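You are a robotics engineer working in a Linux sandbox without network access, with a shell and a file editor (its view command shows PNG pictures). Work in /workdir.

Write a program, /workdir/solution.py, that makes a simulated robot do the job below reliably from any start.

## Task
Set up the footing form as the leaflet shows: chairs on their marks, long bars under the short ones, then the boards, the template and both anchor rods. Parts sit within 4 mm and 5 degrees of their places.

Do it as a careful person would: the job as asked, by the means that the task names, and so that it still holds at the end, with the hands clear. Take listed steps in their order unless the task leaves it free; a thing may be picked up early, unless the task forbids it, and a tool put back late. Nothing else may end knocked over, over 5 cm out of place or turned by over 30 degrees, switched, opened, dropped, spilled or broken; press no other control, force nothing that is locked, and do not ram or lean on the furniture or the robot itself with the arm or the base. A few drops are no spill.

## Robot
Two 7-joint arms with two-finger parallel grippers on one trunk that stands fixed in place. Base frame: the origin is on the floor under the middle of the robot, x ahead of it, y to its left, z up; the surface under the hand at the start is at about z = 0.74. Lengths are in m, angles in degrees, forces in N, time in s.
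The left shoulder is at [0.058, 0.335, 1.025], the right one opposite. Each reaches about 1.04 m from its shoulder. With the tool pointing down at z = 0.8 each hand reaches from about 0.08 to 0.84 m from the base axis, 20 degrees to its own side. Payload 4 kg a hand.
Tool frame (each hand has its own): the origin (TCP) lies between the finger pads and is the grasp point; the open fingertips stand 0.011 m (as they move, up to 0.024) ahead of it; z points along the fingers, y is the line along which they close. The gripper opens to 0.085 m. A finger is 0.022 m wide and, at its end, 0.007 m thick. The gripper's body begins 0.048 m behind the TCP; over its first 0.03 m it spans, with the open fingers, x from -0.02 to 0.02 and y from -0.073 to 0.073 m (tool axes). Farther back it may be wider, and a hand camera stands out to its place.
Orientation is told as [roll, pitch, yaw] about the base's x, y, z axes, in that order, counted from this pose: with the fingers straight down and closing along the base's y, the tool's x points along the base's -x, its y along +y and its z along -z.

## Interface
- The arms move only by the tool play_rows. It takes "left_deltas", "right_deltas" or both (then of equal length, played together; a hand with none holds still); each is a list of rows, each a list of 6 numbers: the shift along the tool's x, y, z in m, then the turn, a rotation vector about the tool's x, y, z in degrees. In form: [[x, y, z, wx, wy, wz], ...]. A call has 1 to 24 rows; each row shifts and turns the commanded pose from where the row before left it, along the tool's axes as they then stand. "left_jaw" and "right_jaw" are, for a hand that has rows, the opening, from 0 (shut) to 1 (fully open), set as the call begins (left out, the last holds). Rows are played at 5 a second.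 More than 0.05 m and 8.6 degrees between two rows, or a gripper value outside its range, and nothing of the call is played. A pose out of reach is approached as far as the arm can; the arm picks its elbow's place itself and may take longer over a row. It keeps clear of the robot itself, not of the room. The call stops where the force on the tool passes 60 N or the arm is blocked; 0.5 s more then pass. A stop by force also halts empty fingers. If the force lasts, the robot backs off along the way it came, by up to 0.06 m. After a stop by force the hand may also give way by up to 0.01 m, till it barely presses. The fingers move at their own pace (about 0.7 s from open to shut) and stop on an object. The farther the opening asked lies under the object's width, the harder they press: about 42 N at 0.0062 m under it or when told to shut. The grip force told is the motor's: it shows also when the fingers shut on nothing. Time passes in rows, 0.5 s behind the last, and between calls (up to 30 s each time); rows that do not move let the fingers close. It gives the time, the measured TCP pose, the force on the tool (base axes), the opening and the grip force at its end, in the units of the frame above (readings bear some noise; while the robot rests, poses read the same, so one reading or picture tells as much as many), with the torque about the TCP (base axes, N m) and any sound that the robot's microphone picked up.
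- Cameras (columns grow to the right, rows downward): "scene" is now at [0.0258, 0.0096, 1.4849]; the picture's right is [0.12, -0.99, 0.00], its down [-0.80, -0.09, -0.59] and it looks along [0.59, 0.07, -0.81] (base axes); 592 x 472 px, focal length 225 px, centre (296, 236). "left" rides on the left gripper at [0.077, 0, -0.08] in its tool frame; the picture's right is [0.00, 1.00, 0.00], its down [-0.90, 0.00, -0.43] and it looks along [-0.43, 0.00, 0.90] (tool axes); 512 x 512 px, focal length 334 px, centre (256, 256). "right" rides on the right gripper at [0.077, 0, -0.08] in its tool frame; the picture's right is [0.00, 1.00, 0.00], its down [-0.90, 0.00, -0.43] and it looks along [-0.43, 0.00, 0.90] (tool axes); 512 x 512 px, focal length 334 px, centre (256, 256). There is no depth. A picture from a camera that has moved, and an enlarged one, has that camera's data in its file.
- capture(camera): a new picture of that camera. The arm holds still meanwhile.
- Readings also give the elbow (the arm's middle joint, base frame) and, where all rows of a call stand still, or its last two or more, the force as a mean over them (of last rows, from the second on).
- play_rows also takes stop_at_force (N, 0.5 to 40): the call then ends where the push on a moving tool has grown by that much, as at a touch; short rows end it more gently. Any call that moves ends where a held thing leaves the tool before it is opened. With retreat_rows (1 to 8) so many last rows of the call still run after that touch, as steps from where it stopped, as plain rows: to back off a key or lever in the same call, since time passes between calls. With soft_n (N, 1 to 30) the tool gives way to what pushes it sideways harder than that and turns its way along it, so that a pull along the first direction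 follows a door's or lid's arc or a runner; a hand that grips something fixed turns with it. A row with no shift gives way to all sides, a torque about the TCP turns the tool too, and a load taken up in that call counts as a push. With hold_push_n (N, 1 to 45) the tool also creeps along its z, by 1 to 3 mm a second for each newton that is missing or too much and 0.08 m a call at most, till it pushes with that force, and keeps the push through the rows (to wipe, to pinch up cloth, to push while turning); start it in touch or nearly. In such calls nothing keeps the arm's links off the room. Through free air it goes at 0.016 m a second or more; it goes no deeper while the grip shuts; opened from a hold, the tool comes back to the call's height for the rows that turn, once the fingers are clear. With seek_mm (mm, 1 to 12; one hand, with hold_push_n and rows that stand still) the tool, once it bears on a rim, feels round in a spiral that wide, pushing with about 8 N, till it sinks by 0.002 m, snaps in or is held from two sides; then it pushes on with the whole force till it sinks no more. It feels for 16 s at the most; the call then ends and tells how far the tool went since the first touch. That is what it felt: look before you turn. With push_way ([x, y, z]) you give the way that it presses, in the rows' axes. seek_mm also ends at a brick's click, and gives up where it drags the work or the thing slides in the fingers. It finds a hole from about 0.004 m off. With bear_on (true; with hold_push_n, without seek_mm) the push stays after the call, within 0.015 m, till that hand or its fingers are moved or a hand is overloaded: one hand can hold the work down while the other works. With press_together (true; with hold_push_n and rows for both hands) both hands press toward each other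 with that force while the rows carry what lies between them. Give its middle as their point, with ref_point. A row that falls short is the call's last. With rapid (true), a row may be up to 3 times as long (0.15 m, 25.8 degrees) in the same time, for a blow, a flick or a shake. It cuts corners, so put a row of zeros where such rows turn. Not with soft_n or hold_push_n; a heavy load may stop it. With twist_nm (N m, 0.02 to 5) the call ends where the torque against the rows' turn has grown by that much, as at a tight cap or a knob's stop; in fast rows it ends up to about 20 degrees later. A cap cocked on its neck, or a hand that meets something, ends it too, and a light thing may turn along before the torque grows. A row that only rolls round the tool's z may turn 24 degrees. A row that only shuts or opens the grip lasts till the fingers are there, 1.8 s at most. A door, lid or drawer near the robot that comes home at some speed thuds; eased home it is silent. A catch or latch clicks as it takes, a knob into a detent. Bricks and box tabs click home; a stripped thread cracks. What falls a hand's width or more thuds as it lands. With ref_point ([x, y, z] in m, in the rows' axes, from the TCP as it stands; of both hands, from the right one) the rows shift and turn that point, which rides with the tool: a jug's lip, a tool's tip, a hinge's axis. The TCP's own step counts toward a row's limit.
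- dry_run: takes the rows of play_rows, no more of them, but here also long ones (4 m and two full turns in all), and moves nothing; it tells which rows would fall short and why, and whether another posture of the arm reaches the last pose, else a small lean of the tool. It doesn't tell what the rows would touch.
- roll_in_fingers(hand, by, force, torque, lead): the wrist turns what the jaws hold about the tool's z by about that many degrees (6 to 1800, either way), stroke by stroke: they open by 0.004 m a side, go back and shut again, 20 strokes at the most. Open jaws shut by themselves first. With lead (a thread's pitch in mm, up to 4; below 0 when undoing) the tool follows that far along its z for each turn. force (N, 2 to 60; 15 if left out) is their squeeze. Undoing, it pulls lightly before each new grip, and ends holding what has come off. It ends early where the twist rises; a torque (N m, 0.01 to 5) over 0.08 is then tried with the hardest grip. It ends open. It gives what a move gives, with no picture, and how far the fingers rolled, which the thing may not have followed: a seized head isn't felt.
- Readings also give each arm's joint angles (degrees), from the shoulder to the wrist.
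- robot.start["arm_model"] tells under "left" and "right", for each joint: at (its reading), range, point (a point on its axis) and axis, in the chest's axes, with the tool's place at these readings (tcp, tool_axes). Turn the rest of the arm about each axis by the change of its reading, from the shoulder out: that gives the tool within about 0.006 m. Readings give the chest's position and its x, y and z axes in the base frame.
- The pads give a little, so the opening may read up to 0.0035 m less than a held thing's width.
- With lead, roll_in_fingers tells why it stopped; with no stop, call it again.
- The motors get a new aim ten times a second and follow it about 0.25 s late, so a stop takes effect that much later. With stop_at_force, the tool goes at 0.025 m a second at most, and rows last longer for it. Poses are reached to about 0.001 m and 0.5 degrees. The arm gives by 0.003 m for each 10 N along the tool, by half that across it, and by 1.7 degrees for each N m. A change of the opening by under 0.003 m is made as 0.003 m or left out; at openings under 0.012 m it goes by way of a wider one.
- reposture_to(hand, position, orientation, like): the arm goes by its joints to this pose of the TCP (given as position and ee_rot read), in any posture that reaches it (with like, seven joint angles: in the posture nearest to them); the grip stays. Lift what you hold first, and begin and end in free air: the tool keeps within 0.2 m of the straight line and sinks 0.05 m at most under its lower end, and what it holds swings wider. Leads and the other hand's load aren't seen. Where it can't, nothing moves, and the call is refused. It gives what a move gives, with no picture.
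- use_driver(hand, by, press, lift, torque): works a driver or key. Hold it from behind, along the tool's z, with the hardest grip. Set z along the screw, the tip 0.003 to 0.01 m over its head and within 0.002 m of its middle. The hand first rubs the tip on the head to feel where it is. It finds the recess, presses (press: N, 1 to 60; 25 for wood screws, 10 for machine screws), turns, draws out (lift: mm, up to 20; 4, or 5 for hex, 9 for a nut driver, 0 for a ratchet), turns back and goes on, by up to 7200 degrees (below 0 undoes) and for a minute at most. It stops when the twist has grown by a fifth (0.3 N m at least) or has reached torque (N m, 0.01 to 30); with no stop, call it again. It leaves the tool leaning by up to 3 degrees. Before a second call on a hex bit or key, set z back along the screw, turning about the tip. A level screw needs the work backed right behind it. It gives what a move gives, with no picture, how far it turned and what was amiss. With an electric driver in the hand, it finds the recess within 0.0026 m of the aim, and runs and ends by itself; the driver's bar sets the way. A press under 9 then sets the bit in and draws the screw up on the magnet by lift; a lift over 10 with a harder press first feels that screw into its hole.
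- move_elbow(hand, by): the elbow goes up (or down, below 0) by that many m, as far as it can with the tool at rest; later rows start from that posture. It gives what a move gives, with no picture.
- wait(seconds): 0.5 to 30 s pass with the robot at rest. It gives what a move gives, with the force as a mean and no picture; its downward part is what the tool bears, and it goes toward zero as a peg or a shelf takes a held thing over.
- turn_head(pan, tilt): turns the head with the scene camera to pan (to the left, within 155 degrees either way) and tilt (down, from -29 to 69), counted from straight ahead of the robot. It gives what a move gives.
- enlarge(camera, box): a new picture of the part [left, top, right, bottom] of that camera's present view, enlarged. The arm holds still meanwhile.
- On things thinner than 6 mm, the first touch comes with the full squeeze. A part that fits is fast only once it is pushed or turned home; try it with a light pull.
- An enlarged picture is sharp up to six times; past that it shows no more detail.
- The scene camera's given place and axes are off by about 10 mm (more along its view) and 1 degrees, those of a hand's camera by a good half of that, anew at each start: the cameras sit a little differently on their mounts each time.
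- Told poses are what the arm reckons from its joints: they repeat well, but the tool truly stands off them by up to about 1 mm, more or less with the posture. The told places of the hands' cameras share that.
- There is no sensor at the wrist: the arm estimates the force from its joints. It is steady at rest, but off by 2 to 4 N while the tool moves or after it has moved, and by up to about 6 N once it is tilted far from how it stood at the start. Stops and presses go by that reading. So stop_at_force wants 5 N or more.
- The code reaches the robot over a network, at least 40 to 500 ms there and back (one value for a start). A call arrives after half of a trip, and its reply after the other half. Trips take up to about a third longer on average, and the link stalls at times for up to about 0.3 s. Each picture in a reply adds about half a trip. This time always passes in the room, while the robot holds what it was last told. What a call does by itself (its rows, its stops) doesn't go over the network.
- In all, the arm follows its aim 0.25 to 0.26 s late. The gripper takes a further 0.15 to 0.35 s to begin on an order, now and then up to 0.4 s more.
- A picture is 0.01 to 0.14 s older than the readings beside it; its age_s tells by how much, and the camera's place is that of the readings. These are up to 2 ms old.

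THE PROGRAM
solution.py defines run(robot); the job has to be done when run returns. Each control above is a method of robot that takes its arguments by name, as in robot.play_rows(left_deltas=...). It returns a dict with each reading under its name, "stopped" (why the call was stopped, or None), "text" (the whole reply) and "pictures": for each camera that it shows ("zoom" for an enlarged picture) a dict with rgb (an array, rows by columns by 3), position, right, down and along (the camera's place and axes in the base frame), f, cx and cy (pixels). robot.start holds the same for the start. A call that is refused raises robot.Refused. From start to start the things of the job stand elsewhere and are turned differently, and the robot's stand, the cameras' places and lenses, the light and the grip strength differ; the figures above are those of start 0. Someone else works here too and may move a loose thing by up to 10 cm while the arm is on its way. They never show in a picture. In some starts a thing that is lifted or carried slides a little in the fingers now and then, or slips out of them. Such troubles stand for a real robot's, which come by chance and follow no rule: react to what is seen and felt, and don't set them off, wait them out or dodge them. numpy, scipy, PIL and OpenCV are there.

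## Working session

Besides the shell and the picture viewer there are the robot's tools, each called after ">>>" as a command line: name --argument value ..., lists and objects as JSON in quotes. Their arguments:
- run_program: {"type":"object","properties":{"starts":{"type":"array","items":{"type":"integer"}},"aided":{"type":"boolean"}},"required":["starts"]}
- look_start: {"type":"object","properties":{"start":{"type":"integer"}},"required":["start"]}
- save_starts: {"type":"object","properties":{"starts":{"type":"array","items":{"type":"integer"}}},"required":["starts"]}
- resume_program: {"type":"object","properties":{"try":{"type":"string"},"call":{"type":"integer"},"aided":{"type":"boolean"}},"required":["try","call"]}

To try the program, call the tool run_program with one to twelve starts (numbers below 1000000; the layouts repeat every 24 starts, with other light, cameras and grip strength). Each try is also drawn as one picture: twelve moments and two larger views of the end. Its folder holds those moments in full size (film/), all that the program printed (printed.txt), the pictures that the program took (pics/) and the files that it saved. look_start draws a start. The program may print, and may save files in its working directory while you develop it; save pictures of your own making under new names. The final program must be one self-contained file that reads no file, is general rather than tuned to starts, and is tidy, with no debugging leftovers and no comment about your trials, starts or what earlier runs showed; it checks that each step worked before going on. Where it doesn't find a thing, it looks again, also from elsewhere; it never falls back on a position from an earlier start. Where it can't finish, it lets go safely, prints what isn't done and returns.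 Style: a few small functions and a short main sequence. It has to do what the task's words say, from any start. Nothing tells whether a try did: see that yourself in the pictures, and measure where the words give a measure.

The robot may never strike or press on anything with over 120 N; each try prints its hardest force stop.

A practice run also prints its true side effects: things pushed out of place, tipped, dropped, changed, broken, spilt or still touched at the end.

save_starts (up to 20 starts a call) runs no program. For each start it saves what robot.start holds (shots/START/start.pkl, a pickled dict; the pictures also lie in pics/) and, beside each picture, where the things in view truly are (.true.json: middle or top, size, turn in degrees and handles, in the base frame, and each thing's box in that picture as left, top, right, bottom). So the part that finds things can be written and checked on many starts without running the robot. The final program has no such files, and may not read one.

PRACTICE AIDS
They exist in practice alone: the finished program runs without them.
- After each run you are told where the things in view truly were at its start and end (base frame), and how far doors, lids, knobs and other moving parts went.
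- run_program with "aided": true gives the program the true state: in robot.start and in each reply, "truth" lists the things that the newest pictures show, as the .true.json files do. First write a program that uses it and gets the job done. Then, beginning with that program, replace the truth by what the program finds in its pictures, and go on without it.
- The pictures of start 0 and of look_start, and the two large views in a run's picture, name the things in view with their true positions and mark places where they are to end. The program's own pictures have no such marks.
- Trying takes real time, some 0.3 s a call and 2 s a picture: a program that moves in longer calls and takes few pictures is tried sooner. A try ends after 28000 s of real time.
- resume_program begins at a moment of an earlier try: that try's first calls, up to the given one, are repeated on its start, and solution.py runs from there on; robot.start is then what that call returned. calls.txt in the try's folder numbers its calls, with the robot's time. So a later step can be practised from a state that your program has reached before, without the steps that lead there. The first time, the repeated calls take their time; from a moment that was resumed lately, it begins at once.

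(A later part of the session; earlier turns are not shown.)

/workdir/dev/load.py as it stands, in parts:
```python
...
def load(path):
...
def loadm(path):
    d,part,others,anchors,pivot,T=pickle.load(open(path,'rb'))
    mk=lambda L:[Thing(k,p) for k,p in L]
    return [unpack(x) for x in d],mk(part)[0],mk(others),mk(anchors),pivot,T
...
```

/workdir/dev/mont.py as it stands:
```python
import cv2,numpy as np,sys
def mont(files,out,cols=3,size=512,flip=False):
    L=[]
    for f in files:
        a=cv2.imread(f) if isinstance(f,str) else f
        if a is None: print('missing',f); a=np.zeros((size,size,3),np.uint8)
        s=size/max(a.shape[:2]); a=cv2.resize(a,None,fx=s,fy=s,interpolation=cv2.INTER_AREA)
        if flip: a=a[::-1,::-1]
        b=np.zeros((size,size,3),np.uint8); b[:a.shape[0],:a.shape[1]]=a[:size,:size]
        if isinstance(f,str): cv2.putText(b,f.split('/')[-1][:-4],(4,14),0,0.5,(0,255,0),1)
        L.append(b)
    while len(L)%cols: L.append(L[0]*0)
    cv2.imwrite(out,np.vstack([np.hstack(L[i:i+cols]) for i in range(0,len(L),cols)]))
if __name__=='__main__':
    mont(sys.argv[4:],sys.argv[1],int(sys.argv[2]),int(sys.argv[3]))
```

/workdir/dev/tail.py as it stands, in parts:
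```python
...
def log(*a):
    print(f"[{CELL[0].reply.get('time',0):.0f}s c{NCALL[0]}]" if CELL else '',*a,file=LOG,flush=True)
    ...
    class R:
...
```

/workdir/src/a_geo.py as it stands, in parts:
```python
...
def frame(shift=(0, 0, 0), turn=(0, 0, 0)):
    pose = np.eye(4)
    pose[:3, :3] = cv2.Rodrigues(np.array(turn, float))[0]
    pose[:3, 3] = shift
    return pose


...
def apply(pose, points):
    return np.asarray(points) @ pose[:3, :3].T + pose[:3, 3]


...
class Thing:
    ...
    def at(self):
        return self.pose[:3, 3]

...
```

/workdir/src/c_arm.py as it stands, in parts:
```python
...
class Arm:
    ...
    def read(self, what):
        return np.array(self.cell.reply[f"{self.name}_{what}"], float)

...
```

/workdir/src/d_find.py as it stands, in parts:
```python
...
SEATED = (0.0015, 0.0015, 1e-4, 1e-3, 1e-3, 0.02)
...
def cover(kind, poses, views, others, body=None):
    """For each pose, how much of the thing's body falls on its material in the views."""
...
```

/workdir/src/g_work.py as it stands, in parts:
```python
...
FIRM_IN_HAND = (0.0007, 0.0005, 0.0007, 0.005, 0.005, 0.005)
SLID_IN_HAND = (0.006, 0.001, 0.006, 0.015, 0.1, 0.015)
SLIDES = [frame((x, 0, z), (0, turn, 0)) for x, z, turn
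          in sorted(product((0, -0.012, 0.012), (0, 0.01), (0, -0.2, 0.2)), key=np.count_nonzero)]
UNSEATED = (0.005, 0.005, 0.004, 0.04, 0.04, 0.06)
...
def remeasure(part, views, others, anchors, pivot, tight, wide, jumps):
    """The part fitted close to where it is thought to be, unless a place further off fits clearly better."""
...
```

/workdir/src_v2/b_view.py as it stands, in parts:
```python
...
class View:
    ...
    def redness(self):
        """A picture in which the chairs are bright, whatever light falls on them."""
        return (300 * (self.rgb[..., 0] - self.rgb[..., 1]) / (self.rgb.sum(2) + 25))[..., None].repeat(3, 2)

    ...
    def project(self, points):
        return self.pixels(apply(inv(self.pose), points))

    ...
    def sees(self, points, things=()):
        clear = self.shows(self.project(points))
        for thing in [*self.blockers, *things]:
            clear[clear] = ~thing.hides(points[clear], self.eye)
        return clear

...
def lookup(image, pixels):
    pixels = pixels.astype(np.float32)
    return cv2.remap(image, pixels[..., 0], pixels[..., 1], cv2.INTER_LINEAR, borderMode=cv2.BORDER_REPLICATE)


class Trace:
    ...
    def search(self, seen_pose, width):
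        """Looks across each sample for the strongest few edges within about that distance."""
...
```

View /workdir/pics/m.png

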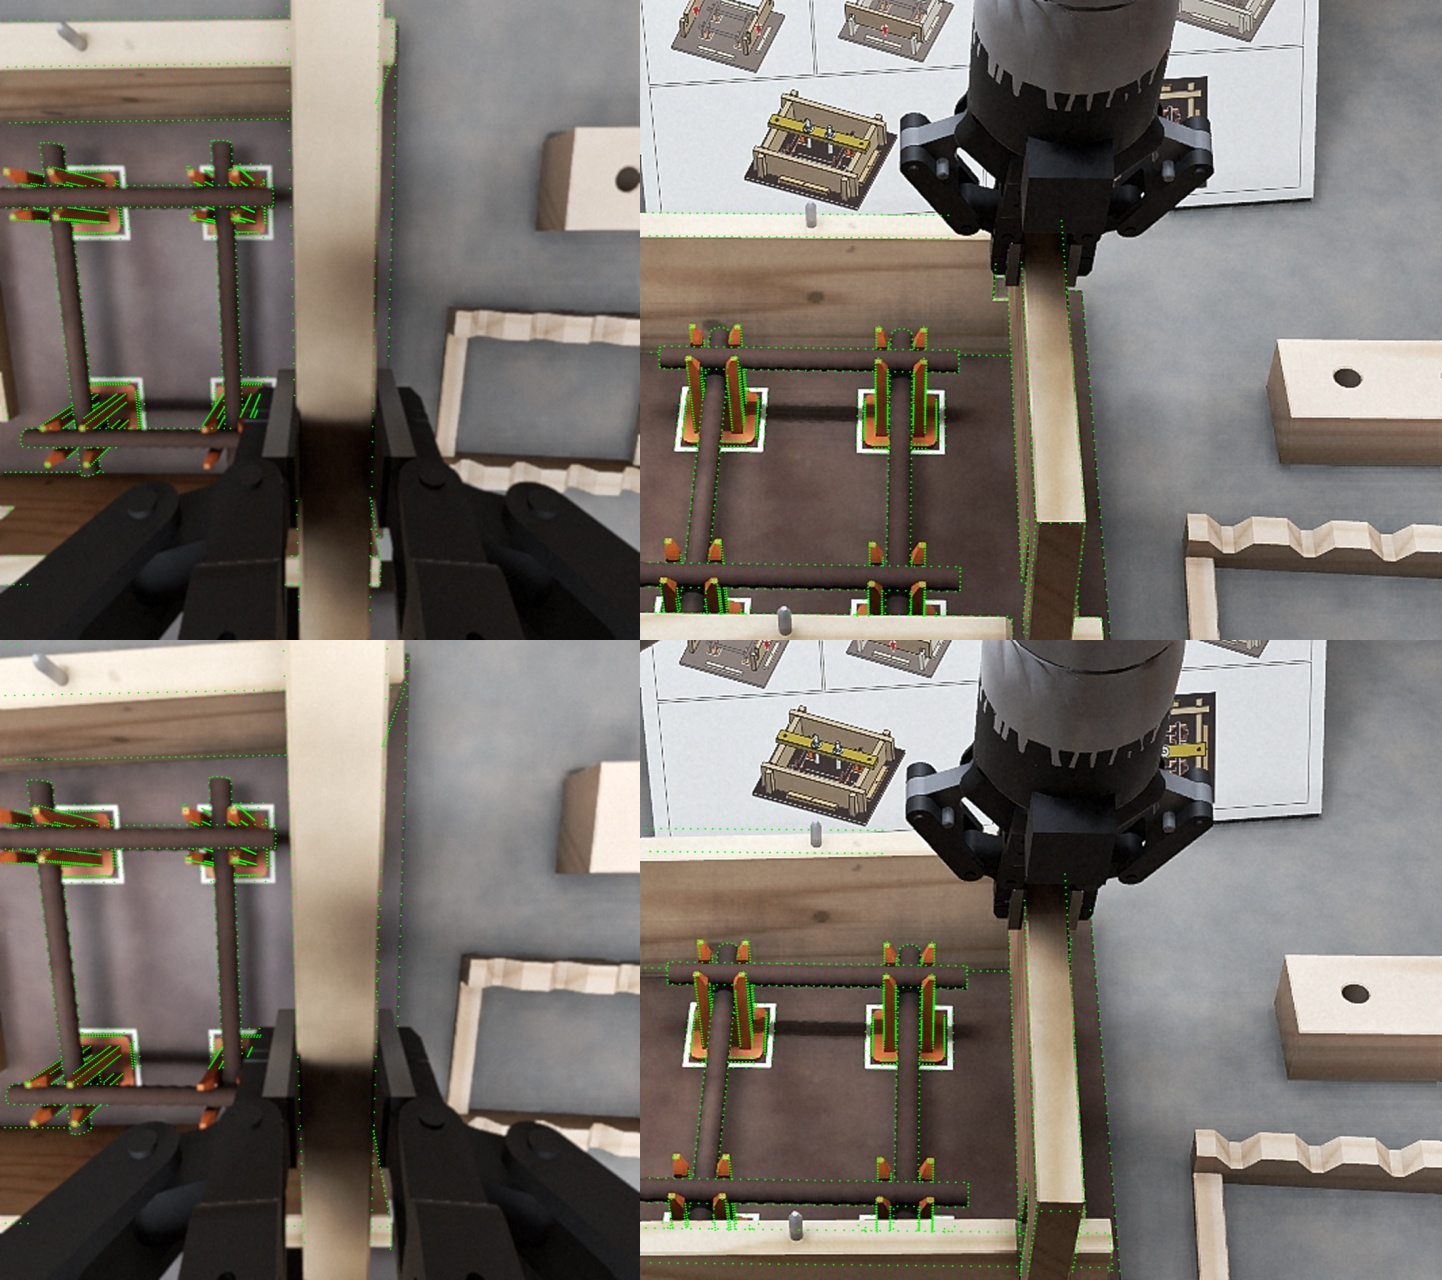

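```bash
cd /workdir; grep -n -B2 -A1 "left the tool" runs/01[125]*/log.txt | cut -c1-215 | sed 's/runs\///; s/log.txt//' ; echo; grep -h "track" runs/01[125]*/log.txt | python3 -c "
import sys,re
for l in sys.stdin:
    m=re.search(r'inhand \[(.*?)\] \[(.*?)\]',l)
    if m:
        a=[float(x) for x in m[1].split()]; b=[float(x) for x in m[2].split()]
        if max(map(abs,a))>4.5 or max(map(abs,b))>2: print(l[:150].rstrip())
"
```

```text
015_start75/-78-[712s c479]   look short bar [-0.3 -2.2  0.3] dy0.2 s0.85/73  #32
015_start75/-79-[712s c480]  plan short bar [ 0.924 -0.524  0.746] r 17.9 g[ 3. 18.] [c15.0 lean55 tw45 L0.698 o65] [c0.1 lean55 tw-44 L0.484 o31]
015_start75/:80:[722s c485]    play failed right stopped in row 2 (right hand): the held thing left the tool; the commanded pose is now the measured one [0.0103 0.0201] [-20.5  80.5  14.1  38.1 -84.1  44
015_start75/-81-[722s c485]   let go at [ 0.9237 -0.5242  0.7463] F [-2.2  1.1  2.1]
--
015_start82/-50-[480s c294]   look short bar [ 0.9 -0.7  0.3] dy-0.4 s0.86/92 100/62 90/70 #27
015_start82/-51-[480s c295]  plan short bar [ 0.866 -0.451  0.746] r 14.3 g[-6. 22.] [c12.9 lean35 tw61 L0.713 o49] [c0.0 lean35 tw-42 L0.599 o31]
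015_start82/:52:[493s c302]    play failed right stopped in row 1 (right hand): the held thing left the tool; the commanded pose is now the measured one [0.0015 0.0025] [-20.9  75.   -3.1  29.9 -32.   61
015_start82/-53-[493s c302] SETBACK in pick_up the short bar did not come up ['rod block [ 0.81  -0.296  0.76 ] y90 s1.00', 'rod [ 0.2 -0.2  0.1] dy1.3 s0.90/70'] #28
--
015_start82/-89-[792s c484]   look long board [2.2 0.8 0. ] dy0.1 s0.98/135 98/257 98/234 #43
015_start82/-90-[792s c485]  plan long board [0.694 0.377 0.74 ] l 20.7 g[-34.  95.] [c4.9 lean45 tw-3 L0.384 o27] [c13.4 lean45 tw-83 L0.726 o37]
015_start82/:91:[804s c492]    play failed left stopped in row 1 (left hand): the held thing left the tool; the commanded pose is now the measured one [0.0014 0.0017] [  2.7  35.4  11.4 118.8  23.  -20.5
015_start82/-92-[804s c492] SETBACK in pick_up the long board did not come up ['long board [3.3 0.2 0. ] dy0.4 s0.98/257', 'template [-0.2 -0.   0. ] dy0.4 s0.98/234'] #44
015_start82/:93:[805s c493]    play failed left stopped in row 1 (left hand): the held thing left the tool; the commanded pose is now the measured one [0.138  0.0017] [  0.5  30.6   8.2 117.4  25.4 -14.1
015_start82/-94-[878s c546] stock 15 4 [] 97 94 0 0 0 0 0 0 0 0 0 0 0 0 97
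--
015_start86/-3-[187s c85]   look chair [-0.3  0.4  0. ] dy-0.2 s1.00/106 100/55 100/18 85/129 81/99 #1
015_start86/-4-[187s c86]  plan chair [ 0.832 -0.463  0.74 ] r 0.4 g[-4. 46.] [c0.0 lean35 tw13 L0.608 o45] [c0.0 lean35 tw-34 L0.643 o45]
015_start86/:5:[202s c93]    play failed right stopped in row 3 (right hand): the held thing left the tool; the commanded pose is now the measured one [0.0009 0.0035] [ -8.3  48.5  10.4  64.  -26.6  36.6
015_start86/-6-[202s c93]    SOUND ['heard: thud']
--
015_start86/-61-[772s c437]   look long bar [ 0.4 -0.7 -1.1] dy0.4 s0.80/116 0/0 86/204 97/92 87/50 #28
015_start86/-62-[772s c438]  plan long bar [ 0.603 -0.272  0.758] r 3.5 g[-1. 22.] [c2.5 lean18 tw8 L0.479 o21] [c0.0 lean15 tw-25 L0.621 o31]
015_start86/:63:[785s c444]    play failed right stopped in row 2 (right hand): the held thing left the tool; the commanded pose is now the measured one [0.0009 0.0025] [ 21.5  42.9  35.4 100.4 -56.7  43
015_start86/-64-[785s c444] SETBACK in pick_up the long bar did not come up ['bar rest [ 0.613 -0.333  0.751] y98 s0.86', 'rod [ 1.3 -1.   0.1] dy2.6 s0.87/50'] #29
--
015_start86/-106-[1155s c689]   look long bar [ 0.2 -0.  -0.1] dy-0.2 s0.83/116 81/58 86/62 #48
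015_start86/-107-[1155s c690]  plan long bar [0.696 0.028 0.788] l 2.0 g[-1. 22.] [c0.0 lean15 tw29 L0.639 o31] [c1.0 lean15 tw5 L0.592 o31]
015_start86/:108:[1174s c699]    play failed left stopped in row 3 (left hand): the held thing left the tool; the commanded pose is now the measured one [0.0008 0.0023] [-23.   53.7 -10.3  71.9  14.4  40
015_start86/-109-[1174s c699] SETBACK in lay_down the left arm did not get there ['chair [ 0.6 -0.   0.1] dy1.8 s0.81/58', 'long bar [ 1.7 -1.  -1.9] dy-0.1 s0.86/62'] #49
015_start86/:110:[1175s c700]    play failed left stopped in row 1 (left hand): the held thing left the tool; the commanded pose is now the measured one [0.2085 0.0039] [-23.2  51.1 -10.8  70.7  13.7  44
015_start86/-111-[1260s c755] stock 15 4 [] 95 93 93 97 94 96 100 84 82 0 0 0 0 0 87
--
015_start86/-153-[1576s c949]   look long bar [-1.7  0.8 -4.3] dy0.1 s0.65/98  #68
015_start86/-154-[1576s c950]  plan long bar [ 0.693 -0.073  0.772] r 0.0 g[-4. 17.] [c0.0 lean8 tw-24 L0.651 o31] [c0.0 lean15 tw-25 L0.618 o31]
015_start86/:155:[1590s c957]    play failed right stopped in row 4 (right hand): the held thing left the tool; the commanded pose is now the measured one [0.0005 0.0017] [ 43.1  61.1  54.4  54.6 -45.7  
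015_start86/-156-[1590s c957] SETBACK in pick_up the long bar did not come up ['long bar [-1.7  0.8 -4.3] dy0.1 s0.65/98', 'long bar [-1.7  0.8 -4.3] dy0.1 s0.65/98'] #69

[361s c273]   track long bar [ 0.5  1.  -0.5] dy0.4 s0.84/164 fits 2 inhand [-1.2 -2.2  0. ] [ 0.3  2.4 -0.2] open 0.0124
[363s c276]   track long bar [-0.4  0.6 -0.3] dy1.1 s0.82/159 fits 1 inhand [-0.7 -1.  -1.8] [ 0.2  2.7 -0.1] open 0.0124
[395s c302]   track long bar [-1.4  0.1  0.5] dy0.7 s0.63/155 fits 19 inhand [ 1.8 -0.8 -6.6] [ 0.1  0.5 -0.1] open 0.0124
[400s c305]   track long bar [0.1 0.3 0.4] dy0.8 s0.71/153 fits 19 inhand [ 1.  -0.2 -6.1] [ 0.1  0.6 -0.1] open 0.0124
[441s c334]   track long bar [ 0.2 -0.4 -0.6] dy0.4 s0.75/155 fits 19 inhand [-0.  -0.  -4.8] [ 0.1  0.9 -0.2] open 0.0124
[445s c337]   track long bar [ 0.4 -0.3 -0.8] dy0.4 s0.78/155 fits 19 inhand [-0.2 -0.1 -5. ] [ 0.1  1.  -0.2] open 0.0124
[528s c403]   track long bar [-0.2 -0.3 -1.9] dy0.9 s0.71/182 fits 19 inhand [-1.7  0.4 -2.3] [ 0.   2.9 -0.2] open 0.0124
[533s c406]   track long bar [-0.3 -0.9 -1.2] dy1.0 s0.79/177 fits 19 inhand [-1.3  0.2 -2.5] [ 0.1  2.7 -0.3] open 0.0124
[537s c409]   track long bar [ 0.2 -0.6 -1.6] dy0.6 s0.80/179 fits 1 inhand [-1.5  0.4 -2.6] [ 0.1  2.5 -0.3] open 0.0124
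[570s c436]   track long bar [ 0.4 -0.4 -1.3] dy1.0 s0.74/183 fits 19 inhand [-2.4  0.6 -1.2] [ 0.   2.9 -0.3] open 0.0124
[575s c439]   track long bar [-0.3 -0.5 -1.5] dy0.1 s0.82/181 fits 1 inhand [-2.2  0.8 -1.2] [ 0.1  2.8 -0.4] open 0.0124
[577s c442]   track long bar [-0.4 -0.6 -1.3] dy0.1 s0.79/179 fits 19 inhand [-2.1  0.9 -1.7] [ 0.1  2.7 -0.4] open 0.0124
[581s c445]   track long bar [-0.5 -0.6 -0.9] dy0.2 s0.79/179 fits 19 inhand [-2.   0.6 -1.7] [ 0.1  2.7 -0.5] open 0.0124
[586s c448]   track long bar [-0.4 -0.5 -0.8] dy0.2 s0.79/179 fits 19 inhand [-2.   0.7 -1.7] [ 0.1  2.7 -0.5] open 0.0124
[266s c148]   track chair [ 1.2  0.  -3. ] dy-1.8 s0.77/245 fits 19 inhand [-1.9 -0.1  4.7] [-0.1  0.1  2. ] open 0.0269
[307s c176]   track chair [ -1.5  -1.3 -14.3] dy0.5 s0.83/72 fits 6 inhand [-10.6   1.2   8.6] [-0.4  2.9 -1.1] open 0.0269
[310s c179]   track chair [ -2.1  -1.4 -13.9] dy-0.0 s0.58/80 fits 19 inhand [-9.7  1.3  9. ] [-0.7  2.9 -1.3] open 0.0269
[314s c182]   track chair [-0.7 -2.3 -4. ] dy-0.1 s0.80/64 fits 4 inhand [-2.8  2.2  2.1] [-1.3  2.6 -1.7] open 0.0269
[321s c188]   track chair [-1.  -1.9 -1.7] dy0.5 s0.74/65 fits 19 inhand [-1.7  2.9  1. ] [-1.   2.6 -1.9] open 0.0269
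[476s c289]   track long bar [-0.1 -0.  -1.4] dy0.1 s0.75/154 fits 19 inhand [ 0.1 -1.2 -5.9] [0.1 0.5 0.1] open 0.0123
[482s c292]   track long bar [-0.3  0.  -0. ] dy-0.5 s0.73/154 fits 19 inhand [ 0.8 -1.1 -7.4] [-0.   0.7  0.3] open 0.0123
[488s c295]   track long bar [-0.6 -1.5 -0.3] dy-0.6 s0.64/154 fits 19 inhand [ 0.5 -1.6 -7.7] [-0.   0.7  0.3] open 0.0123
[493s c298]   track long bar [-0.6 -1.5  0.3] dy-0.7 s0.61/154 fits 19 inhand [ 0.5 -1.7 -8. ] [-0.   0.7  0.3] open 0.0123
[499s c301]   track long bar [-0.6 -0.8 -0.1] dy-0.7 s0.72/154 fits 19 inhand [ 0.8 -1.6 -6.9] [-0.   0.6  0.3] open 0.0123
[554s c332]   track long bar [ 0.5 -0.6 -1.5] dy-0.4 s0.77/161 fits 19 inhand [-0.9 -0.5 -6.2] [-0.   1.   0.1] open 0.0119
[560s c335]   track long bar [ 0.9 -0.9 -1.2] dy-0.5 s0.70/158 fits 19 inhand [-1.  -1.  -6.4] [-0.   1.1  0.2] open 0.0119
[566s c338]   track long bar [ 1.  -0.9 -0.7] dy-0.5 s0.67/157 fits 19 inhand [-1.4 -1.2 -6.5] [-0.   1.   0.2] open 0.0119
[618s c368]   track long bar [ 0.2 -0.5 -0.1] dy-0.5 s0.68/163 fits 19 inhand [ 0.6 -0.9 -0.8] [-0.   2.2  0.2] open 0.0123
[624s c371]   track long bar [ 0.9 -0.7  0.1] dy-0.5 s0.63/163 fits 19 inhand [ 0.2 -1.1 -0.3] [-0.   2.3  0.3] open 0.0123
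[630s c374]   track long bar [ 1.  -0.6 -0.8] dy-0.5 s0.66/162 fits 19 inhand [ 0.3 -1.2 -0.4] [-0.   2.4  0.2] open 0.0123
[636s c377]   track long bar [ 0.9 -0.7  0.2] dy-0.5 s0.66/162 fits 19 inhand [ 0.3 -1.2 -0.2] [-0.   2.5  0.2] open 0.0123
[681s c404]   track long bar [ 0.5 -0.7 -2.1] dy-0.5 s0.78/162 fits 19 inhand [-1.2 -2.3 -1.1] [-0.   4.   0.4] open 0.0123
[687s c407]   track long bar [ 1.1  0.  -1.5] dy-0.1 s0.78/165 fits 19 inhand [-0.7 -1.5 -1.2] [-0.   4.4  0.5] open 0.0123
[693s c410]   track long bar [ 1.  -0.4 -1.9] dy0.1 s0.77/166 fits 19 inhand [-0.6 -2.2 -1.2] [0.  4.3 0.3] open 0.0123
[699s c413]   track long bar [ 1.  -0.5 -1.9] dy0.0 s0.77/167 fits 19 inhand [-1.3 -2.2 -1.1] [0.  4.4 0.3] open 0.0123
[705s c416]   track long bar [ 0.7 -0.5 -1.4] dy-0.4 s0.76/165 fits 19 inhand [-1.1 -2.  -0.8] [0.  4.3 0.3] open 0.0123
[778s c455]   track long bar [ 0.5  0.9 -1.5] dy-0.5 s0.65/171 fits 19 inhand [-1.1  0.7 -1.5] [-0.1  2.3  0.2] open 0.0123
[784s c458]   track long bar [ 0.4  0.9 -2.3] dy-0.5 s0.55/171 fits 19 inhand [-1.1  0.7 -1.4] [-0.1  2.4  0.2] open 0.0123
[828s c486]   track long bar [ 0.4  0.  -1.3] dy-0.7 s0.72/176 fits 19 inhand [-1.4  1.6 -1.8] [-0.2  2.8  0.4] open 0.0123
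[835s c489]   track long bar [ 0.4  0.6 -1.2] dy-0.6 s0.76/177 fits 19 inhand [-1.4  1.5 -2. ] [-0.1  2.7  0.4] open 0.0123
[840s c492]   track long bar [ 0.3  0.7 -1.5] dy-0.6 s0.80/177 fits 1 inhand [-1.6  1.2 -1.4] [-0.1  2.6  0.4] open 0.0123
[843s c495]   track long bar [ 0.1 -0.2 -1.7] dy-0.6 s0.81/177 fits 1 inhand [-1.3  0.7 -1.6] [-0.1  2.6  0.3] open 0.0123
[845s c498]   track long bar [ 0.  -0.2 -1.8] dy-0.6 s0.79/177 fits 19 inhand [-1.3  1.3 -1.8] [-0.1  2.6  0.4] open 0.0123
[889s c524]   track short bar [ 3.1  0.4 -8.6] dy0.1 s0.83/139 fits 2 inhand [ 0.6 -1.4 14.4] [ 0.1 -2.6 -0. ] open 0.0123
[892s c527]   track short bar [  3.6  -0.1 -10.8] dy0.0 s0.84/137 fits 13 inhand [-0.3 -0.7 18. ] [-0.  -2.2 -0. ] open 0.0123
[896s c530]   track short bar [  3.9  -0.1 -11.1] dy-0.0 s0.74/137 fits 19 inhand [ 0.3 -0.6 18.3] [-0.1 -3.9  0.1] open 0.0123
[901s c533]   track short bar [ 3.5  0.4 -9. ] dy-0.6 s0.75/139 fits 19 inhand [-0.4 -0.7 16.4] [-0.  -1.6  0. ] open 0.0123
[906s c536]   track short bar [ 3.7  0.2 -9.5] dy-0.6 s0.74/143 fits 19 inhand [ 0.6 -1.  15.5] [ 0.  -3.3  0.1] open 0.0123
[416s c293]   track short bar [ 4.7 -0.3 -3. ] dy0.5 s0.72/72 fits 19 inhand [2.  0.9 6.2] [ 0.  -0.6 -0.1] open 0.0128 #27
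[419s c296]   track short bar [ 4.  -0.7 -2.5] dy0.6 s0.73/72 fits 19 inhand [1.5 0.5 4. ] [ 0.1  2.6 -0.1] open 0.0128 #28
[833s c598]   track long board [ 0.5 -0.2 -2.1] dy-0.1 s0.85/366 fits 2 inhand [-2.7 -1.8  1.1] [ 0.9  3.  -0.6] open 0.0189 #57
[834s c601]   track long board [ 0.9 -0.4 -2.9] dy-0.3 s0.80/372 fits 19 inhand [-1.5 -1.5  2.1] [ 0.8  3.5 -0.2] open 0.0189 #58
[840s c604]   track long board [ 0.9 -0.1 -2.8] dy0.1 s0.84/373 fits 1 inhand [-1.9 -1.7  2. ] [ 0.8  3.5 -0.1] open 0.0189 #59
[848s c610]   track long board [ 0.9  0.2 -3.2] dy-0.2 s0.85/373 fits 1 inhand [-2.5 -2.1  2.1] [0.6 3.2 0.2] open 0.0189 #60
[678s c423]   track long board [-0.2 -0.6 -0.4] dy-0.3 s0.84/430 fits 2 inhand [-6.8  3.   5.9] [-0.3  1.   1.1] open 0.0188 #38
[680s c426]   track long board [ 0.8 -0.6 -0.8] dy-0.3 s0.84/432 fits 1 inhand [-5.6  1.7  4. ] [0.1 1.4 1. ] open 0.0188 #39
[682s c429]   track long board [ 0.4 -1.1 -1.2] dy-0.2 s0.85/430 fits 1 inhand [-5.2  1.6  4.6] [0.1 1.3 1. ] open 0.0188 #40
[730s c459]   track long board [ 0.7  2.1 -1.8] dy-1.3 s0.90/424 fits 2 inhand [-7.1 -0.3  9.1] [0.5 0.3 1.2] open 0.0188 #43
[733s c462]   track long board [ 0.7  2.2 -2.2] dy-1.3 s0.88/407 fits 1 inhand [-6.7 -0.5  9.3] [0.5 0.4 1.2] open 0.0188 #44
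[414s c267]   track long bar [ 2.  -0.7 -2.7] dy-0.5 s0.75/190 fits 2 inhand [-1.   0.5  6.9] [-0.  -0.1 -0.1] open 0.0129 #17
[885s c612]   track short bar [-0.2  0.4 -7.2] dy-0.2 s0.74/82 fits 17 inhand [-8.5 -0.9  6.2] [ 2.1  5.7 -1.8] open 0.0129 #37
[888s c615]   track short bar [-0.3  0.9 -7.5] dy-1.0 s0.72/90 fits 2 inhand [-8.1 -0.6  6.3] [ 2.   5.7 -1.8] open 0.0129 #38
[968s c594]   track long board [ 0.9  0.6 -0.6] dy-0.7 s0.90/420 fits 2 inhand [-3.5 -0.  -5.1] [0.1 0.2 0.4] open 0.0189 #49
[971s c597]   track long board [0.  0.8 0.1] dy-0.6 s0.90/419 fits 1 inhand [-3.9  0.1 -4.9] [0.1 0.2 0.3] open 0.0189 #50
[993s c606]   track long board [ 2.5  0.1 -2.4] dy-0.3 s0.85/406 fits 2 inhand [-4.4 -1.8 -3.5] [ 0.3 -4.5 -0.1] open 0.0189 #51
[996s c609]   track long board [ 1.7  0.1 -1.7] dy-0.7 s0.90/417 fits 1 inhand [-4.2 -0.9 -4.3] [ 0.1 -4.3  0.2] open 0.0189 #52
[998s c612]   track long board [ 0.8  0.3 -1.1] dy-0.2 s0.91/416 fits 1 inhand [-3.  -1.4 -6.2] [ 0.3 -4.2  0.3] open 0.0189 #53
[1000s c615]   track long board [ 1.1  0.5 -1.3] dy-0.2 s0.91/423 fits 1 inhand [-3.6 -0.4 -4.6] [ 0.2 -4.2  0.3] open 0.0189 #54
[1024s c624]   track long board [ 1.4  0.4 -1.4] dy0.1 s0.88/393 fits 4 inhand [-5.6 -1.  -4.3] [0.3 4.9 0.1] open 0.0189 #55
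[1027s c627]   track long board [ 1.2  0.4 -1.1] dy-0.1 s0.88/407 fits 1 inhand [-5.4 -0.4 -4.4] [0.  4.8 0.4] open 0.0189 #56
[517s c282]   track chair [  0.1 -99.2   0.2] dy-0.4 s0.65/236 fits 19 inhand [-13.5   0.1  27.5] [-0.4 -0.1  0.4] open 0.0232 #13
[521s c285]   track chair [ -0.5 -99.4   0.4] dy-0.5 s0.65/254 fits 19 inhand [-18.4   0.5  36.3] [-0.6  1.9  1.1] open 0.0232 #14
[526s c288]   track chair [ -0.1 -98.9   0.3] dy-0.2 s0.59/302 fits 19 inhand [-23.2   1.2  46.2] [-1.6  2.7  0.8] open 0.0232 #15
[532s c291]   track chair [  0.2 -98.9   0.3] dy-0.3 s0.61/303 fits 19 inhand [-27.3   1.9  55.6] [-2.3  2.8  0.7] open 0.0232 #16
[968s c563]   track long bar [-0.2 -0.2 -2.7] dy0.2 s0.95/90 fits 2 inhand [ 5.9 -1.2  0.2] [ 0.  -8.3  0. ] open 0.0124 #37
[971s c566]   track long bar [ 0.3  0.  -1.3] dy-0.2 s0.99/88 fits 1 inhand [ 5.6 -0.9  0.2] [ 0.  -8.3  0.1] open 0.0124 #38
[1008s c592]   track long bar [-0.7  0.1 -2.2] dy0.6 s0.95/88 fits 2 inhand [ 4.4 -1.7  0.4] [ 0.1 -7.5 -0. ] open 0.0124 #41
[1011s c595]   track long bar [ 0.5  0.7 -2.1] dy0.5 s0.82/88 fits 1 inhand [ 4.9 -2.   0.4] [ 0.  -7.4  0. ] open 0.0124 #42
[1326s c790]   track chair [2.6 0.1 3.5] dy-0.3 s0.87/145 fits 2 inhand [-0.8 -1.2  8.7] [ 0.6  3.1 -0.6] open 0.0272 #53
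[1329s c793]   track chair [2.5 0.2 3.5] dy-0.1 s0.88/144 fits 1 inhand [-1.3 -0.9  8.6] [ 0.6  3.  -0.7] open 0.0272 #54
[1379s c825]   track long bar [ 4.2  0.2 -4. ] dy-0.1 s0.82/147 fits 2 inhand [2.9 0.5 4.8] [-0.   1.  -0.2] open 0.0124 #58
[1382s c828]   track long bar [ 5.2  0.4 -2.6] dy0.5 s0.76/147 fits 2 inhand [3.2 0.4 5. ] [-0.   1.5 -0.2] open 0.0124 #59
[750s c502]   track long board [-1.4 -0.3 -2.5] dy0.4 s0.83/268 fits 2 inhand [-3.8  0.   0.3] [ 0.3  6.9 -0.4] open 0.0192 #46
[752s c505]   track long board [-2.4 -0.4 -2.6] dy-0.1 s0.91/283 fits 1 inhand [-3.7 -0.7  0.4] [ 0.3  6.8 -0.4] open 0.0192 #47
[774s c514]   track long board [  1.3  -0.6 -10.9] dy0.1 s0.74/283 fits 2 inhand [-4.1 -0.1 -0. ] [0.  7.2 0.1] open 0.0188 #48
[776s c517]   track long board [-2.  -0.7 -4.9] dy0.2 s0.88/272 fits 2 inhand [-10.3  -0.1  -7.7] [ 0.5 14.7 -0.1] open 0.0188 #49
[778s c520]   track long board [-1.4 -0.4 -4.9] dy0.0 s0.83/289 fits 1 inhand [-9.4 -0.1 -8.4] [ 0.5 14.4  0. ] open 0.0188 #50
```

```bash
cd /workdir; cat dev/ed.py dev/par.sh dev/t8.py dev/t15.py dev/t7.py dev/stock.py dev/t11.py dev/surveys.txt
cat > dev/t16.py <<'E'
exec(open('/workdir/dev/load.py').read())
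import os
for d in sys.argv[1:]:
    out=[]
    for p in sorted(glob.glob(d+'/m*.pkl')):
        V,part,others,anchors,pivot,T=loadm(p)
        things=[part,*others]
        for t in things:
            if t.kind!='chair' or (t is not part and t.at[2]<0.75): continue
            tr=[x for x in T if x['name']=='bar chair']
            real=min([norm(t.middle-x['centre']) for x in tr]+[1])<0.012
            oth=[o for o in things if o is not t]
            pts=apply(t.pose,t.shape.core); vals=[]
            for v in V:
                c=v.sees(pts,oth)
                if c.any(): vals+=list(lookup(v.redness[...,0].copy(),v.project(pts[c])[None])[0])
            if len(vals)>8 and (t is part or len(out)%5==0): out.append(f"{os.path.basename(p)[1:4]}{'' if real else '!!'}:{np.percentile(vals,30):.0f}/{np.median(vals):.0f}/{cover('chair',[t.pose],V,oth)[0]:.2f}")
            elif len(vals)>8: out.append('')
    print(d,' '.join(x for x in out if x))
E
python3 dev/t16.py runs/015_start86 runs/015_start94 runs/015_start75 runs/015_start82 | cut -c1-1500
```

```text
def edit(p,*pairs):
    p='/workdir/'+p; s=open(p).read()
    for a,b in pairs:
        if isinstance(a,tuple): a=s[s.index(a[0]):s.index(a[1],s.index(a[0])) if a[1] else None]
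        assert s.count(a)==1,(p,a,s.count(a))
        s=s.replace(a,b)
    open(p,'w').write(s)
#!/bin/bash
# par.sh script args... : splits args over two processes
s=$1; shift; a=(); b=(); i=0
for x in "$@"; do if (( i++ % 2 )); then b+=($x); else a+=($x); fi; done
export OMP_NUM_THREADS=1
python3 $s "${a[@]}" > /tmp/pa.txt 2>&1 & python3 $s "${b[@]}" > /tmp/pb.txt 2>&1; wait; cat /tmp/pa.txt /tmp/pb.txt
exec(open('dev/load.py').read())
c,vs,T=load(sys.argv[1]); kinds=sys.argv[2].split(',')
c.take_stock(vs); others=[t for t in c.things() if t.kind not in kinds]
for k in kinds:
  for sup in (TABLE,TABLE+PLATE)[:1+('bar' in k)]:
    for p in PATTERNS[k].places(vs,others,BENCH,sup):
        gs=chair_guesses(p,vs,others) if k=='chair' else [p@r for r in PATTERNS[k].poses]
        for g in gs:
            f=settle(Thing(k,g),vs,others); print(np.round(p[:3,3],3),err(f,T),round(cover(k,[f.pose],vs,others)[0],2))
if len(sys.argv)>3:
    P=np.array([*eval(sys.argv[3]),0.75]); ims=[]
    for v in vs:
        p=v.project(P)
        if v.shows(p,10):
            im=overlay(v,c.things(),3); cu=cv2.resize(cue(v,PATTERNS[kinds[0]].material)*255,None,fx=3,fy=3); x,y=(p*3).astype(int); h=int(3*0.09*v.focal/norm(v.eye-P))
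            sl=np.s_[max(y-h,0):y+h,max(x-h,0):x+h]; ims+=[im[sl],np.uint8(cu[sl])[...,None].repeat(3,2)]
    mont(ims[:12],'pics/t8.png',4,330)
exec(open('dev/load.py').read())
c,vs,T=load(sys.argv[1]); c.take_stock(vs); kind=sys.argv[2]; P=np.array([*eval(sys.argv[3]),0.75])
others=[t for t in c.things() if t.kind!=kind]
pl=min(PATTERNS[kind].places(vs,others,c.bench,TABLE),key=lambda p:norm(p[:3,3]-P))
fs=[best_near(Thing(kind,pl@r),vs,others) for r in PATTERNS[kind].poses]
for f in fs: print(err(f,T))
f=max(fs,key=lambda f:f.share); ims=[]
for v in vs:
    p=v.project(P)
    if v.shows(p,10):
        g=refine(f,[v],others,RESTING,pivot=frame(f.middle)); print(err(g,T))
        im=overlay(v,[f],4,others); x,y=(p*4).astype(int); h=int(4*0.08*v.focal/norm(v.eye-P))
        ims.append(im[max(y-h,0):y+h,max(x-h,0):x+h])
mont(ims[:8],'pics/t8.png',3,450)
exec(open('dev/load.py').read())
def move_part(c,part,goals,put):
    o=c.things(but=part); P=plans(c.arms,part,goals,o,o); stage=len(goals)>40
    if stage or P[0].cost>9: print('   STAGE' if stage else '  ',part.kind,part.at.round(2),show_plan(P[0]))
    part.pose=on_the_bench(part.moved(P[0].place.part)) if stage else P[0].place.part
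    return None,part
def inspect(c,arm,part,goal): part.pose=goal
for n in sys.argv[1:]:
    c=stock(int(n)); print('layout',n); t1=time.time()
    try: build(c)
    except Setback as e: print('  SETBACK',e)
    print(f'  plan {time.time()-t1:.0f}s')
# caches the stock of each survey
exec(open('dev/load.py').read())
import os
os.makedirs('stock',exist_ok=True)
for path in sys.argv[1:]:
    c,vs,T=load(path); t0=time.time(); c.take_stock(vs); print(path,f'{time.time()-t0:.0f}s',f'min share {min(t.share for t in c.parts):.2f}',np.round(c.bench,3))
    for t in c.parts:
        e=min([norm(t.middle[:2]-x['centre'][:2]) for x in T if NAMES.get(x['name'])==t.kind] or [0])
        if e>0.004 or t.share<0.7: print('  ?',err(t,T))
    if len(c.parts)<15 or len(c.fixtures)<4: print('  MISSING',[k for k in PARTS if c.missing(k)],[f.kind for f in c.fixtures]); continue
    pk=lambda L:[(t.kind,t.pose) for t in L]
    pickle.dump((c.robot.start,pk(c.fixtures),pk(c.parts),c.bench),open(f"stock/{int(path.split('start')[1].split('/')[0])%24}.pkl",'wb'))
exec(open('dev/load.py').read())
import re
def cases(runs):
    for r in runs:
        for l in open(r+'/log.txt'):
            m=re.search(r'(track|inspect) .*#(\d+)',l)
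            if m and 'SETBACK' not in l: yield r,m[1],int(m[2]),loadm(f'{r}/m{int(m[2]):03d}.pkl')
def truth_of(t,T):
    m=[x for x in T if NAMES.get(x['name'],x['name'])==t.kind]
    return min(m,key=lambda x:norm(t.middle-x['centre'])) if m else None
if __name__=='__main__':
  C=[c for c in cases(sys.argv[1:]) if c[1]=='track']
  res={}
  for _ in [0]:
    for r,k,n,(vs,part,others,anchors,pivot,T) in C:
        x=truth_of(part,T)
        if x is None: continue
        start=part.moved(frame(x['centre']-part.middle)@part.pose)
        row=res.setdefault((r[-2:],n,part.kind),[])
        for V in (vs[:1],vs):
            f=refine(start,V,others,SLID_IN_HAND,anchors,pivot,(0.004,0.0015))
            e=apply(frame(turn=turn_of(inv(part.pose))),f.middle-x['centre'])*1000
            row.append((*e,f.share))
  A=np.array(list(res.values()))
  for kind in PARTS:
    sel=[k[2]==kind for k in res]
    print(kind,sum(sel)); 
    for j in range(A.shape[1]): print('   ',('one','two')[j%2],np.round(np.sqrt((A[sel,j,:3]**2).mean(0)),1),np.round(A[sel,j].mean(0),2))
runs/012_start24
runs/012_start25
runs/013_start50
runs/013_start51
runs/013_start52
runs/013_start53
runs/011_start30
runs/013_start55
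runs/013_start56
runs/013_start57
runs/013_start58
runs/013_start59
runs/013_start60
runs/014_start61
runs/009_start38
runs/014_start63
runs/014_start64
runs/014_start65
runs/014_start66
runs/014_start67
runs/014_start68
runs/014_start69
runs/014_start70
runs/014_start71
runs/015_start86 005:86/92/0.48 006:83/91/0.51 007:72/87/0.94 010:80/90/0.49 011:80/93/0.94 013!!:23/28/0.00 014!!:27/29/0.00 015!!:25/28/0.00 015:69/96/0.88 016!!:18/27/0.00 017!!:14/17/0.00 019:92/104/0.61 020:70/86/0.91 023:89/100/0.57 023:67/96/0.93 024:67/92/0.81 024:56/79/0.82 027:66/83/0.88 031!!:19/20/0.00 032:75/94/0.91 034:83/94/0.87 037:80/96/0.93 038!!:20/22/0.00 039:78/94/0.92 041:72/86/0.70 043:76/94/0.94 045!!:18/19/0.00 046:87/95/0.93 047:81/94/0.89 053!!:87/99/0.49 054:91/98/0.59 055:56/78/0.81 057!!:30/32/0.00 058:91/103/0.96 059:69/95/0.92 062:60/79/0.88 063!!:29/31/0.00 065:86/93/0.90 066:79/95/0.85
runs/015_start94 002:78/84/0.50 003:74/84/0.98 005:50/84/0.59 006:68/82/0.96 006:78/88/0.99 008:75/89/0.50 009:65/82/0.94 009:67/86/0.97 014:46/61/0.62 015:66/83/0.96 017:65/83/0.93 018:78/89/0.83 019:56/81/0.91 022:57/62/0.83 024:77/87/0.97 027:73/84/0.73 028:81/87/0.96 029:74/91/0.92 032:64/84/0.71 036:73/80/0.91 038:74/82/0.86 041:60/76/0.82 043:77/83/0.91 045:57/80/0.42 046:64/84/0.60 048:81/85/0.88 049:77/83/0.87 050:66/85/0.45 054:71/80/0.74 056:64/83/0.82 059:76/82/0.87 060:73/82/0.87 062:76/80/0.60 063:74/80/0.39 066:79/83/0.83 067:67/73/0.84 070:79/84/0.77 072:72/80/0.89 073:72/77/0.54 074:52/76/0.42
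runs/015_start75 002:83/92/0.54 003:78/86/0.93 005:62/80/0.39 006:69/83/0.93 006:72/85/0.95 008:43/70/0.62 009:72/85/0.89 009:51/66/0.90 012:81/91/0.50 012:57/63/1.00 013:76/91/0.52 014:71/88/0.91 014:50/69/0.88 017:81/91/0.94 019:75/91/0.84 020:79/94/0.85 024:90/100/0.72 025:75/85/0.88 028:78/85/0.83 029:72/85/0.88 037:73/78/0.78 038:84/95/0.49 041:65/81/0.80 042:80/98/0.55 045:79/86/0.85 047:65/87/0.56 049:82/90/0.73 050:84/92/0.54 052:70/82/0.66 053:72/87/0.40 056:75/84/0.56 057:88/91/0.15 058:66/85/0.59 061:59/77/0.78 063:79/90/0.71 065:69/79/0.86
runs/015_start82 002:87/94/0.54 003:67/86/0.90 005:79/88/0.53 006:82/87/0.53 007:74/88/0.96 009:89/96/0.58 010:68/83/0.85 012:80/91/0.52 012:37/63/0.67 013:66/84/0.82 013:84/99/0.97 016:86/98/0.67 017:74/90/0.88 018:79/94/0.99 020:73/93/0.93 022:86/95/0.80 023:79/89/0.86 025:88/101/0.81 026:73/89/0.82 031:69/82/0.88 037:89/98/0.79 040:85/93/0.85 042:74/87/0.86 046:83/90/0.82 047:93/98/0.68 050:84/93/0.92 052:82/91/0.81 053:93/107/0.74 055:82/93/0.88 071:69/85/0.84 072:65/89/0.80
```

```bash
cd /workdir; cp -r src src_v3; cat > dev/t17.py <<'E'
exec(open('/workdir/dev/load.py').read())
import re
def cases(runs):
    for r in runs:
        for l in open(r+'/log.txt'):
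            m=re.search(r'(track|inspect) .*#(\d+)',l)
            if m and 'SETBACK' not in l: yield r,m[1],int(m[2]),loadm(f'{r}/m{int(m[2]):03d}.pkl')
def red(v,floor):
    if floor is None: return (300*(v.rgb[...,0]-v.rgb[...,1])/(v.rgb.sum(2)+25))[...,None].repeat(3,2)
    rgb=v.rgb/np.float32(np.exp(v.tint))
    return np.maximum(300*(rgb[...,0]-rgb[...,1])/(rgb.sum(2)+25),floor)[...,None].repeat(3,2).astype(np.float32)
F=(None,25,32,40); R={}
for r,k,n,(vs,part,others,anchors,pivot,T) in cases(sys.argv[1:]):
    ts=[part] if part.kind=='chair' else [t for t in others if t.kind=='chair'][:2] if k=='inspect' and n%2 else []
    for t in ts:
        tr=[x for x in T if x['name']=='bar chair']
        if not tr: continue
        x=min(tr,key=lambda x:norm(t.middle-x['centre'])); real=norm(t.middle-x['centre'])<0.02
        key=('phantom' if not real else k if t is part else 'placed')
        row=[]
        for fl in F:
            for v in vs: v.__dict__['redness']=red(v,fl)
            oth=[o for o in [part,*others] if o is not t]
            f=remeasure(t,vs,oth,anchors,pivot,FIRM_IN_HAND,SLID_IN_HAND,SLIDES[:2]) if key=='track' else remeasure(t,vs,oth,anchors,frame(t.middle),SEATED,UNSEATED,[])
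            row.append([*(f.middle-x['centre'])*1000,f.share])
        R.setdefault(key,[]).append(row)
for k,A in R.items():
    A=np.array(A); print(k,len(A))
    for j,fl in enumerate(F): print('  ',fl,np.sqrt((A[:,j,:3]**2).mean(0)).round(2),'share mean/min/max',A[:,j,3].mean().round(2),A[:,j,3].min().round(2),A[:,j,3].max().round(2))
E
dev/par.sh dev/t17.py runs/015_start86 runs/015_start94 runs/015_start75 runs/015_start82
```

```text
track 12
   None [1.37 0.29 1.6 ] share mean/min/max 0.86 0.73 0.98
   25 [1.21 0.34 1.32] share mean/min/max 0.84 0.54 0.99
   32 [1.24 0.36 1.36] share mean/min/max 0.84 0.61 0.98
   40 [1.11 0.39 1.47] share mean/min/max 0.8 0.48 0.98
inspect 9
   None [0.74 0.49 0.06] share mean/min/max 0.93 0.9 0.98
   25 [0.76 0.48 0.04] share mean/min/max 0.89 0.76 0.98
   32 [0.89 0.55 0.02] share mean/min/max 0.85 0.68 0.96
   40 [0.78 0.56 0.03] share mean/min/max 0.75 0.64 0.88
phantom 10
   None [ 1.67 99.19 11.4 ] share mean/min/max 0.52 0.21 0.7
   25 [ 0.94 98.8  11.4 ] share mean/min/max 0.03 0.0 0.09
   32 [ 0.57 99.05 11.41] share mean/min/max 0.0 0.0 0.01
   40 [ 0.54 99.06 11.41] share mean/min/max 0.0 0.0 0.01
placed 15
   None [0.36 0.51 0.08] share mean/min/max 0.81 0.65 0.91
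   25 [0.32 0.44 0.07] share mean/min/max 0.83 0.66 0.91
   32 [0.31 0.41 0.07] share mean/min/max 0.8 0.57 0.9
   40 [0.32 0.37 0.06] share mean/min/max 0.73 0.56 0.89
track 9
   None [0.78 0.43 0.72] share mean/min/max 0.85 0.76 0.95
   25 [0.71 0.49 0.7 ] share mean/min/max 0.86 0.77 0.96
   32 [0.92 0.49 1.35] share mean/min/max 0.86 0.7 0.96
   40 [1.8  1.1  7.16] share mean/min/max 0.82 0.57 0.96
inspect 8
   None [0.74 0.63 0.03] share mean/min/max 0.93 0.91 0.98
   25 [0.68 0.68 0.04] share mean/min/max 0.91 0.83 0.98
   32 [0.66 0.68 0.03] share mean/min/max 0.86 0.71 0.96
   40 [0.77 0.72 0.04] share mean/min/max 0.72 0.56 0.89
placed 18
   None [0.66 0.45 0.07] share mean/min/max 0.86 0.68 0.96
   25 [0.61 0.47 0.07] share mean/min/max 0.83 0.54 0.94
   32 [0.61 0.46 0.07] share mean/min/max 0.8 0.35 0.94
   40 [0.65 0.35 0.07] share mean/min/max 0.76 0.34 0.95
```

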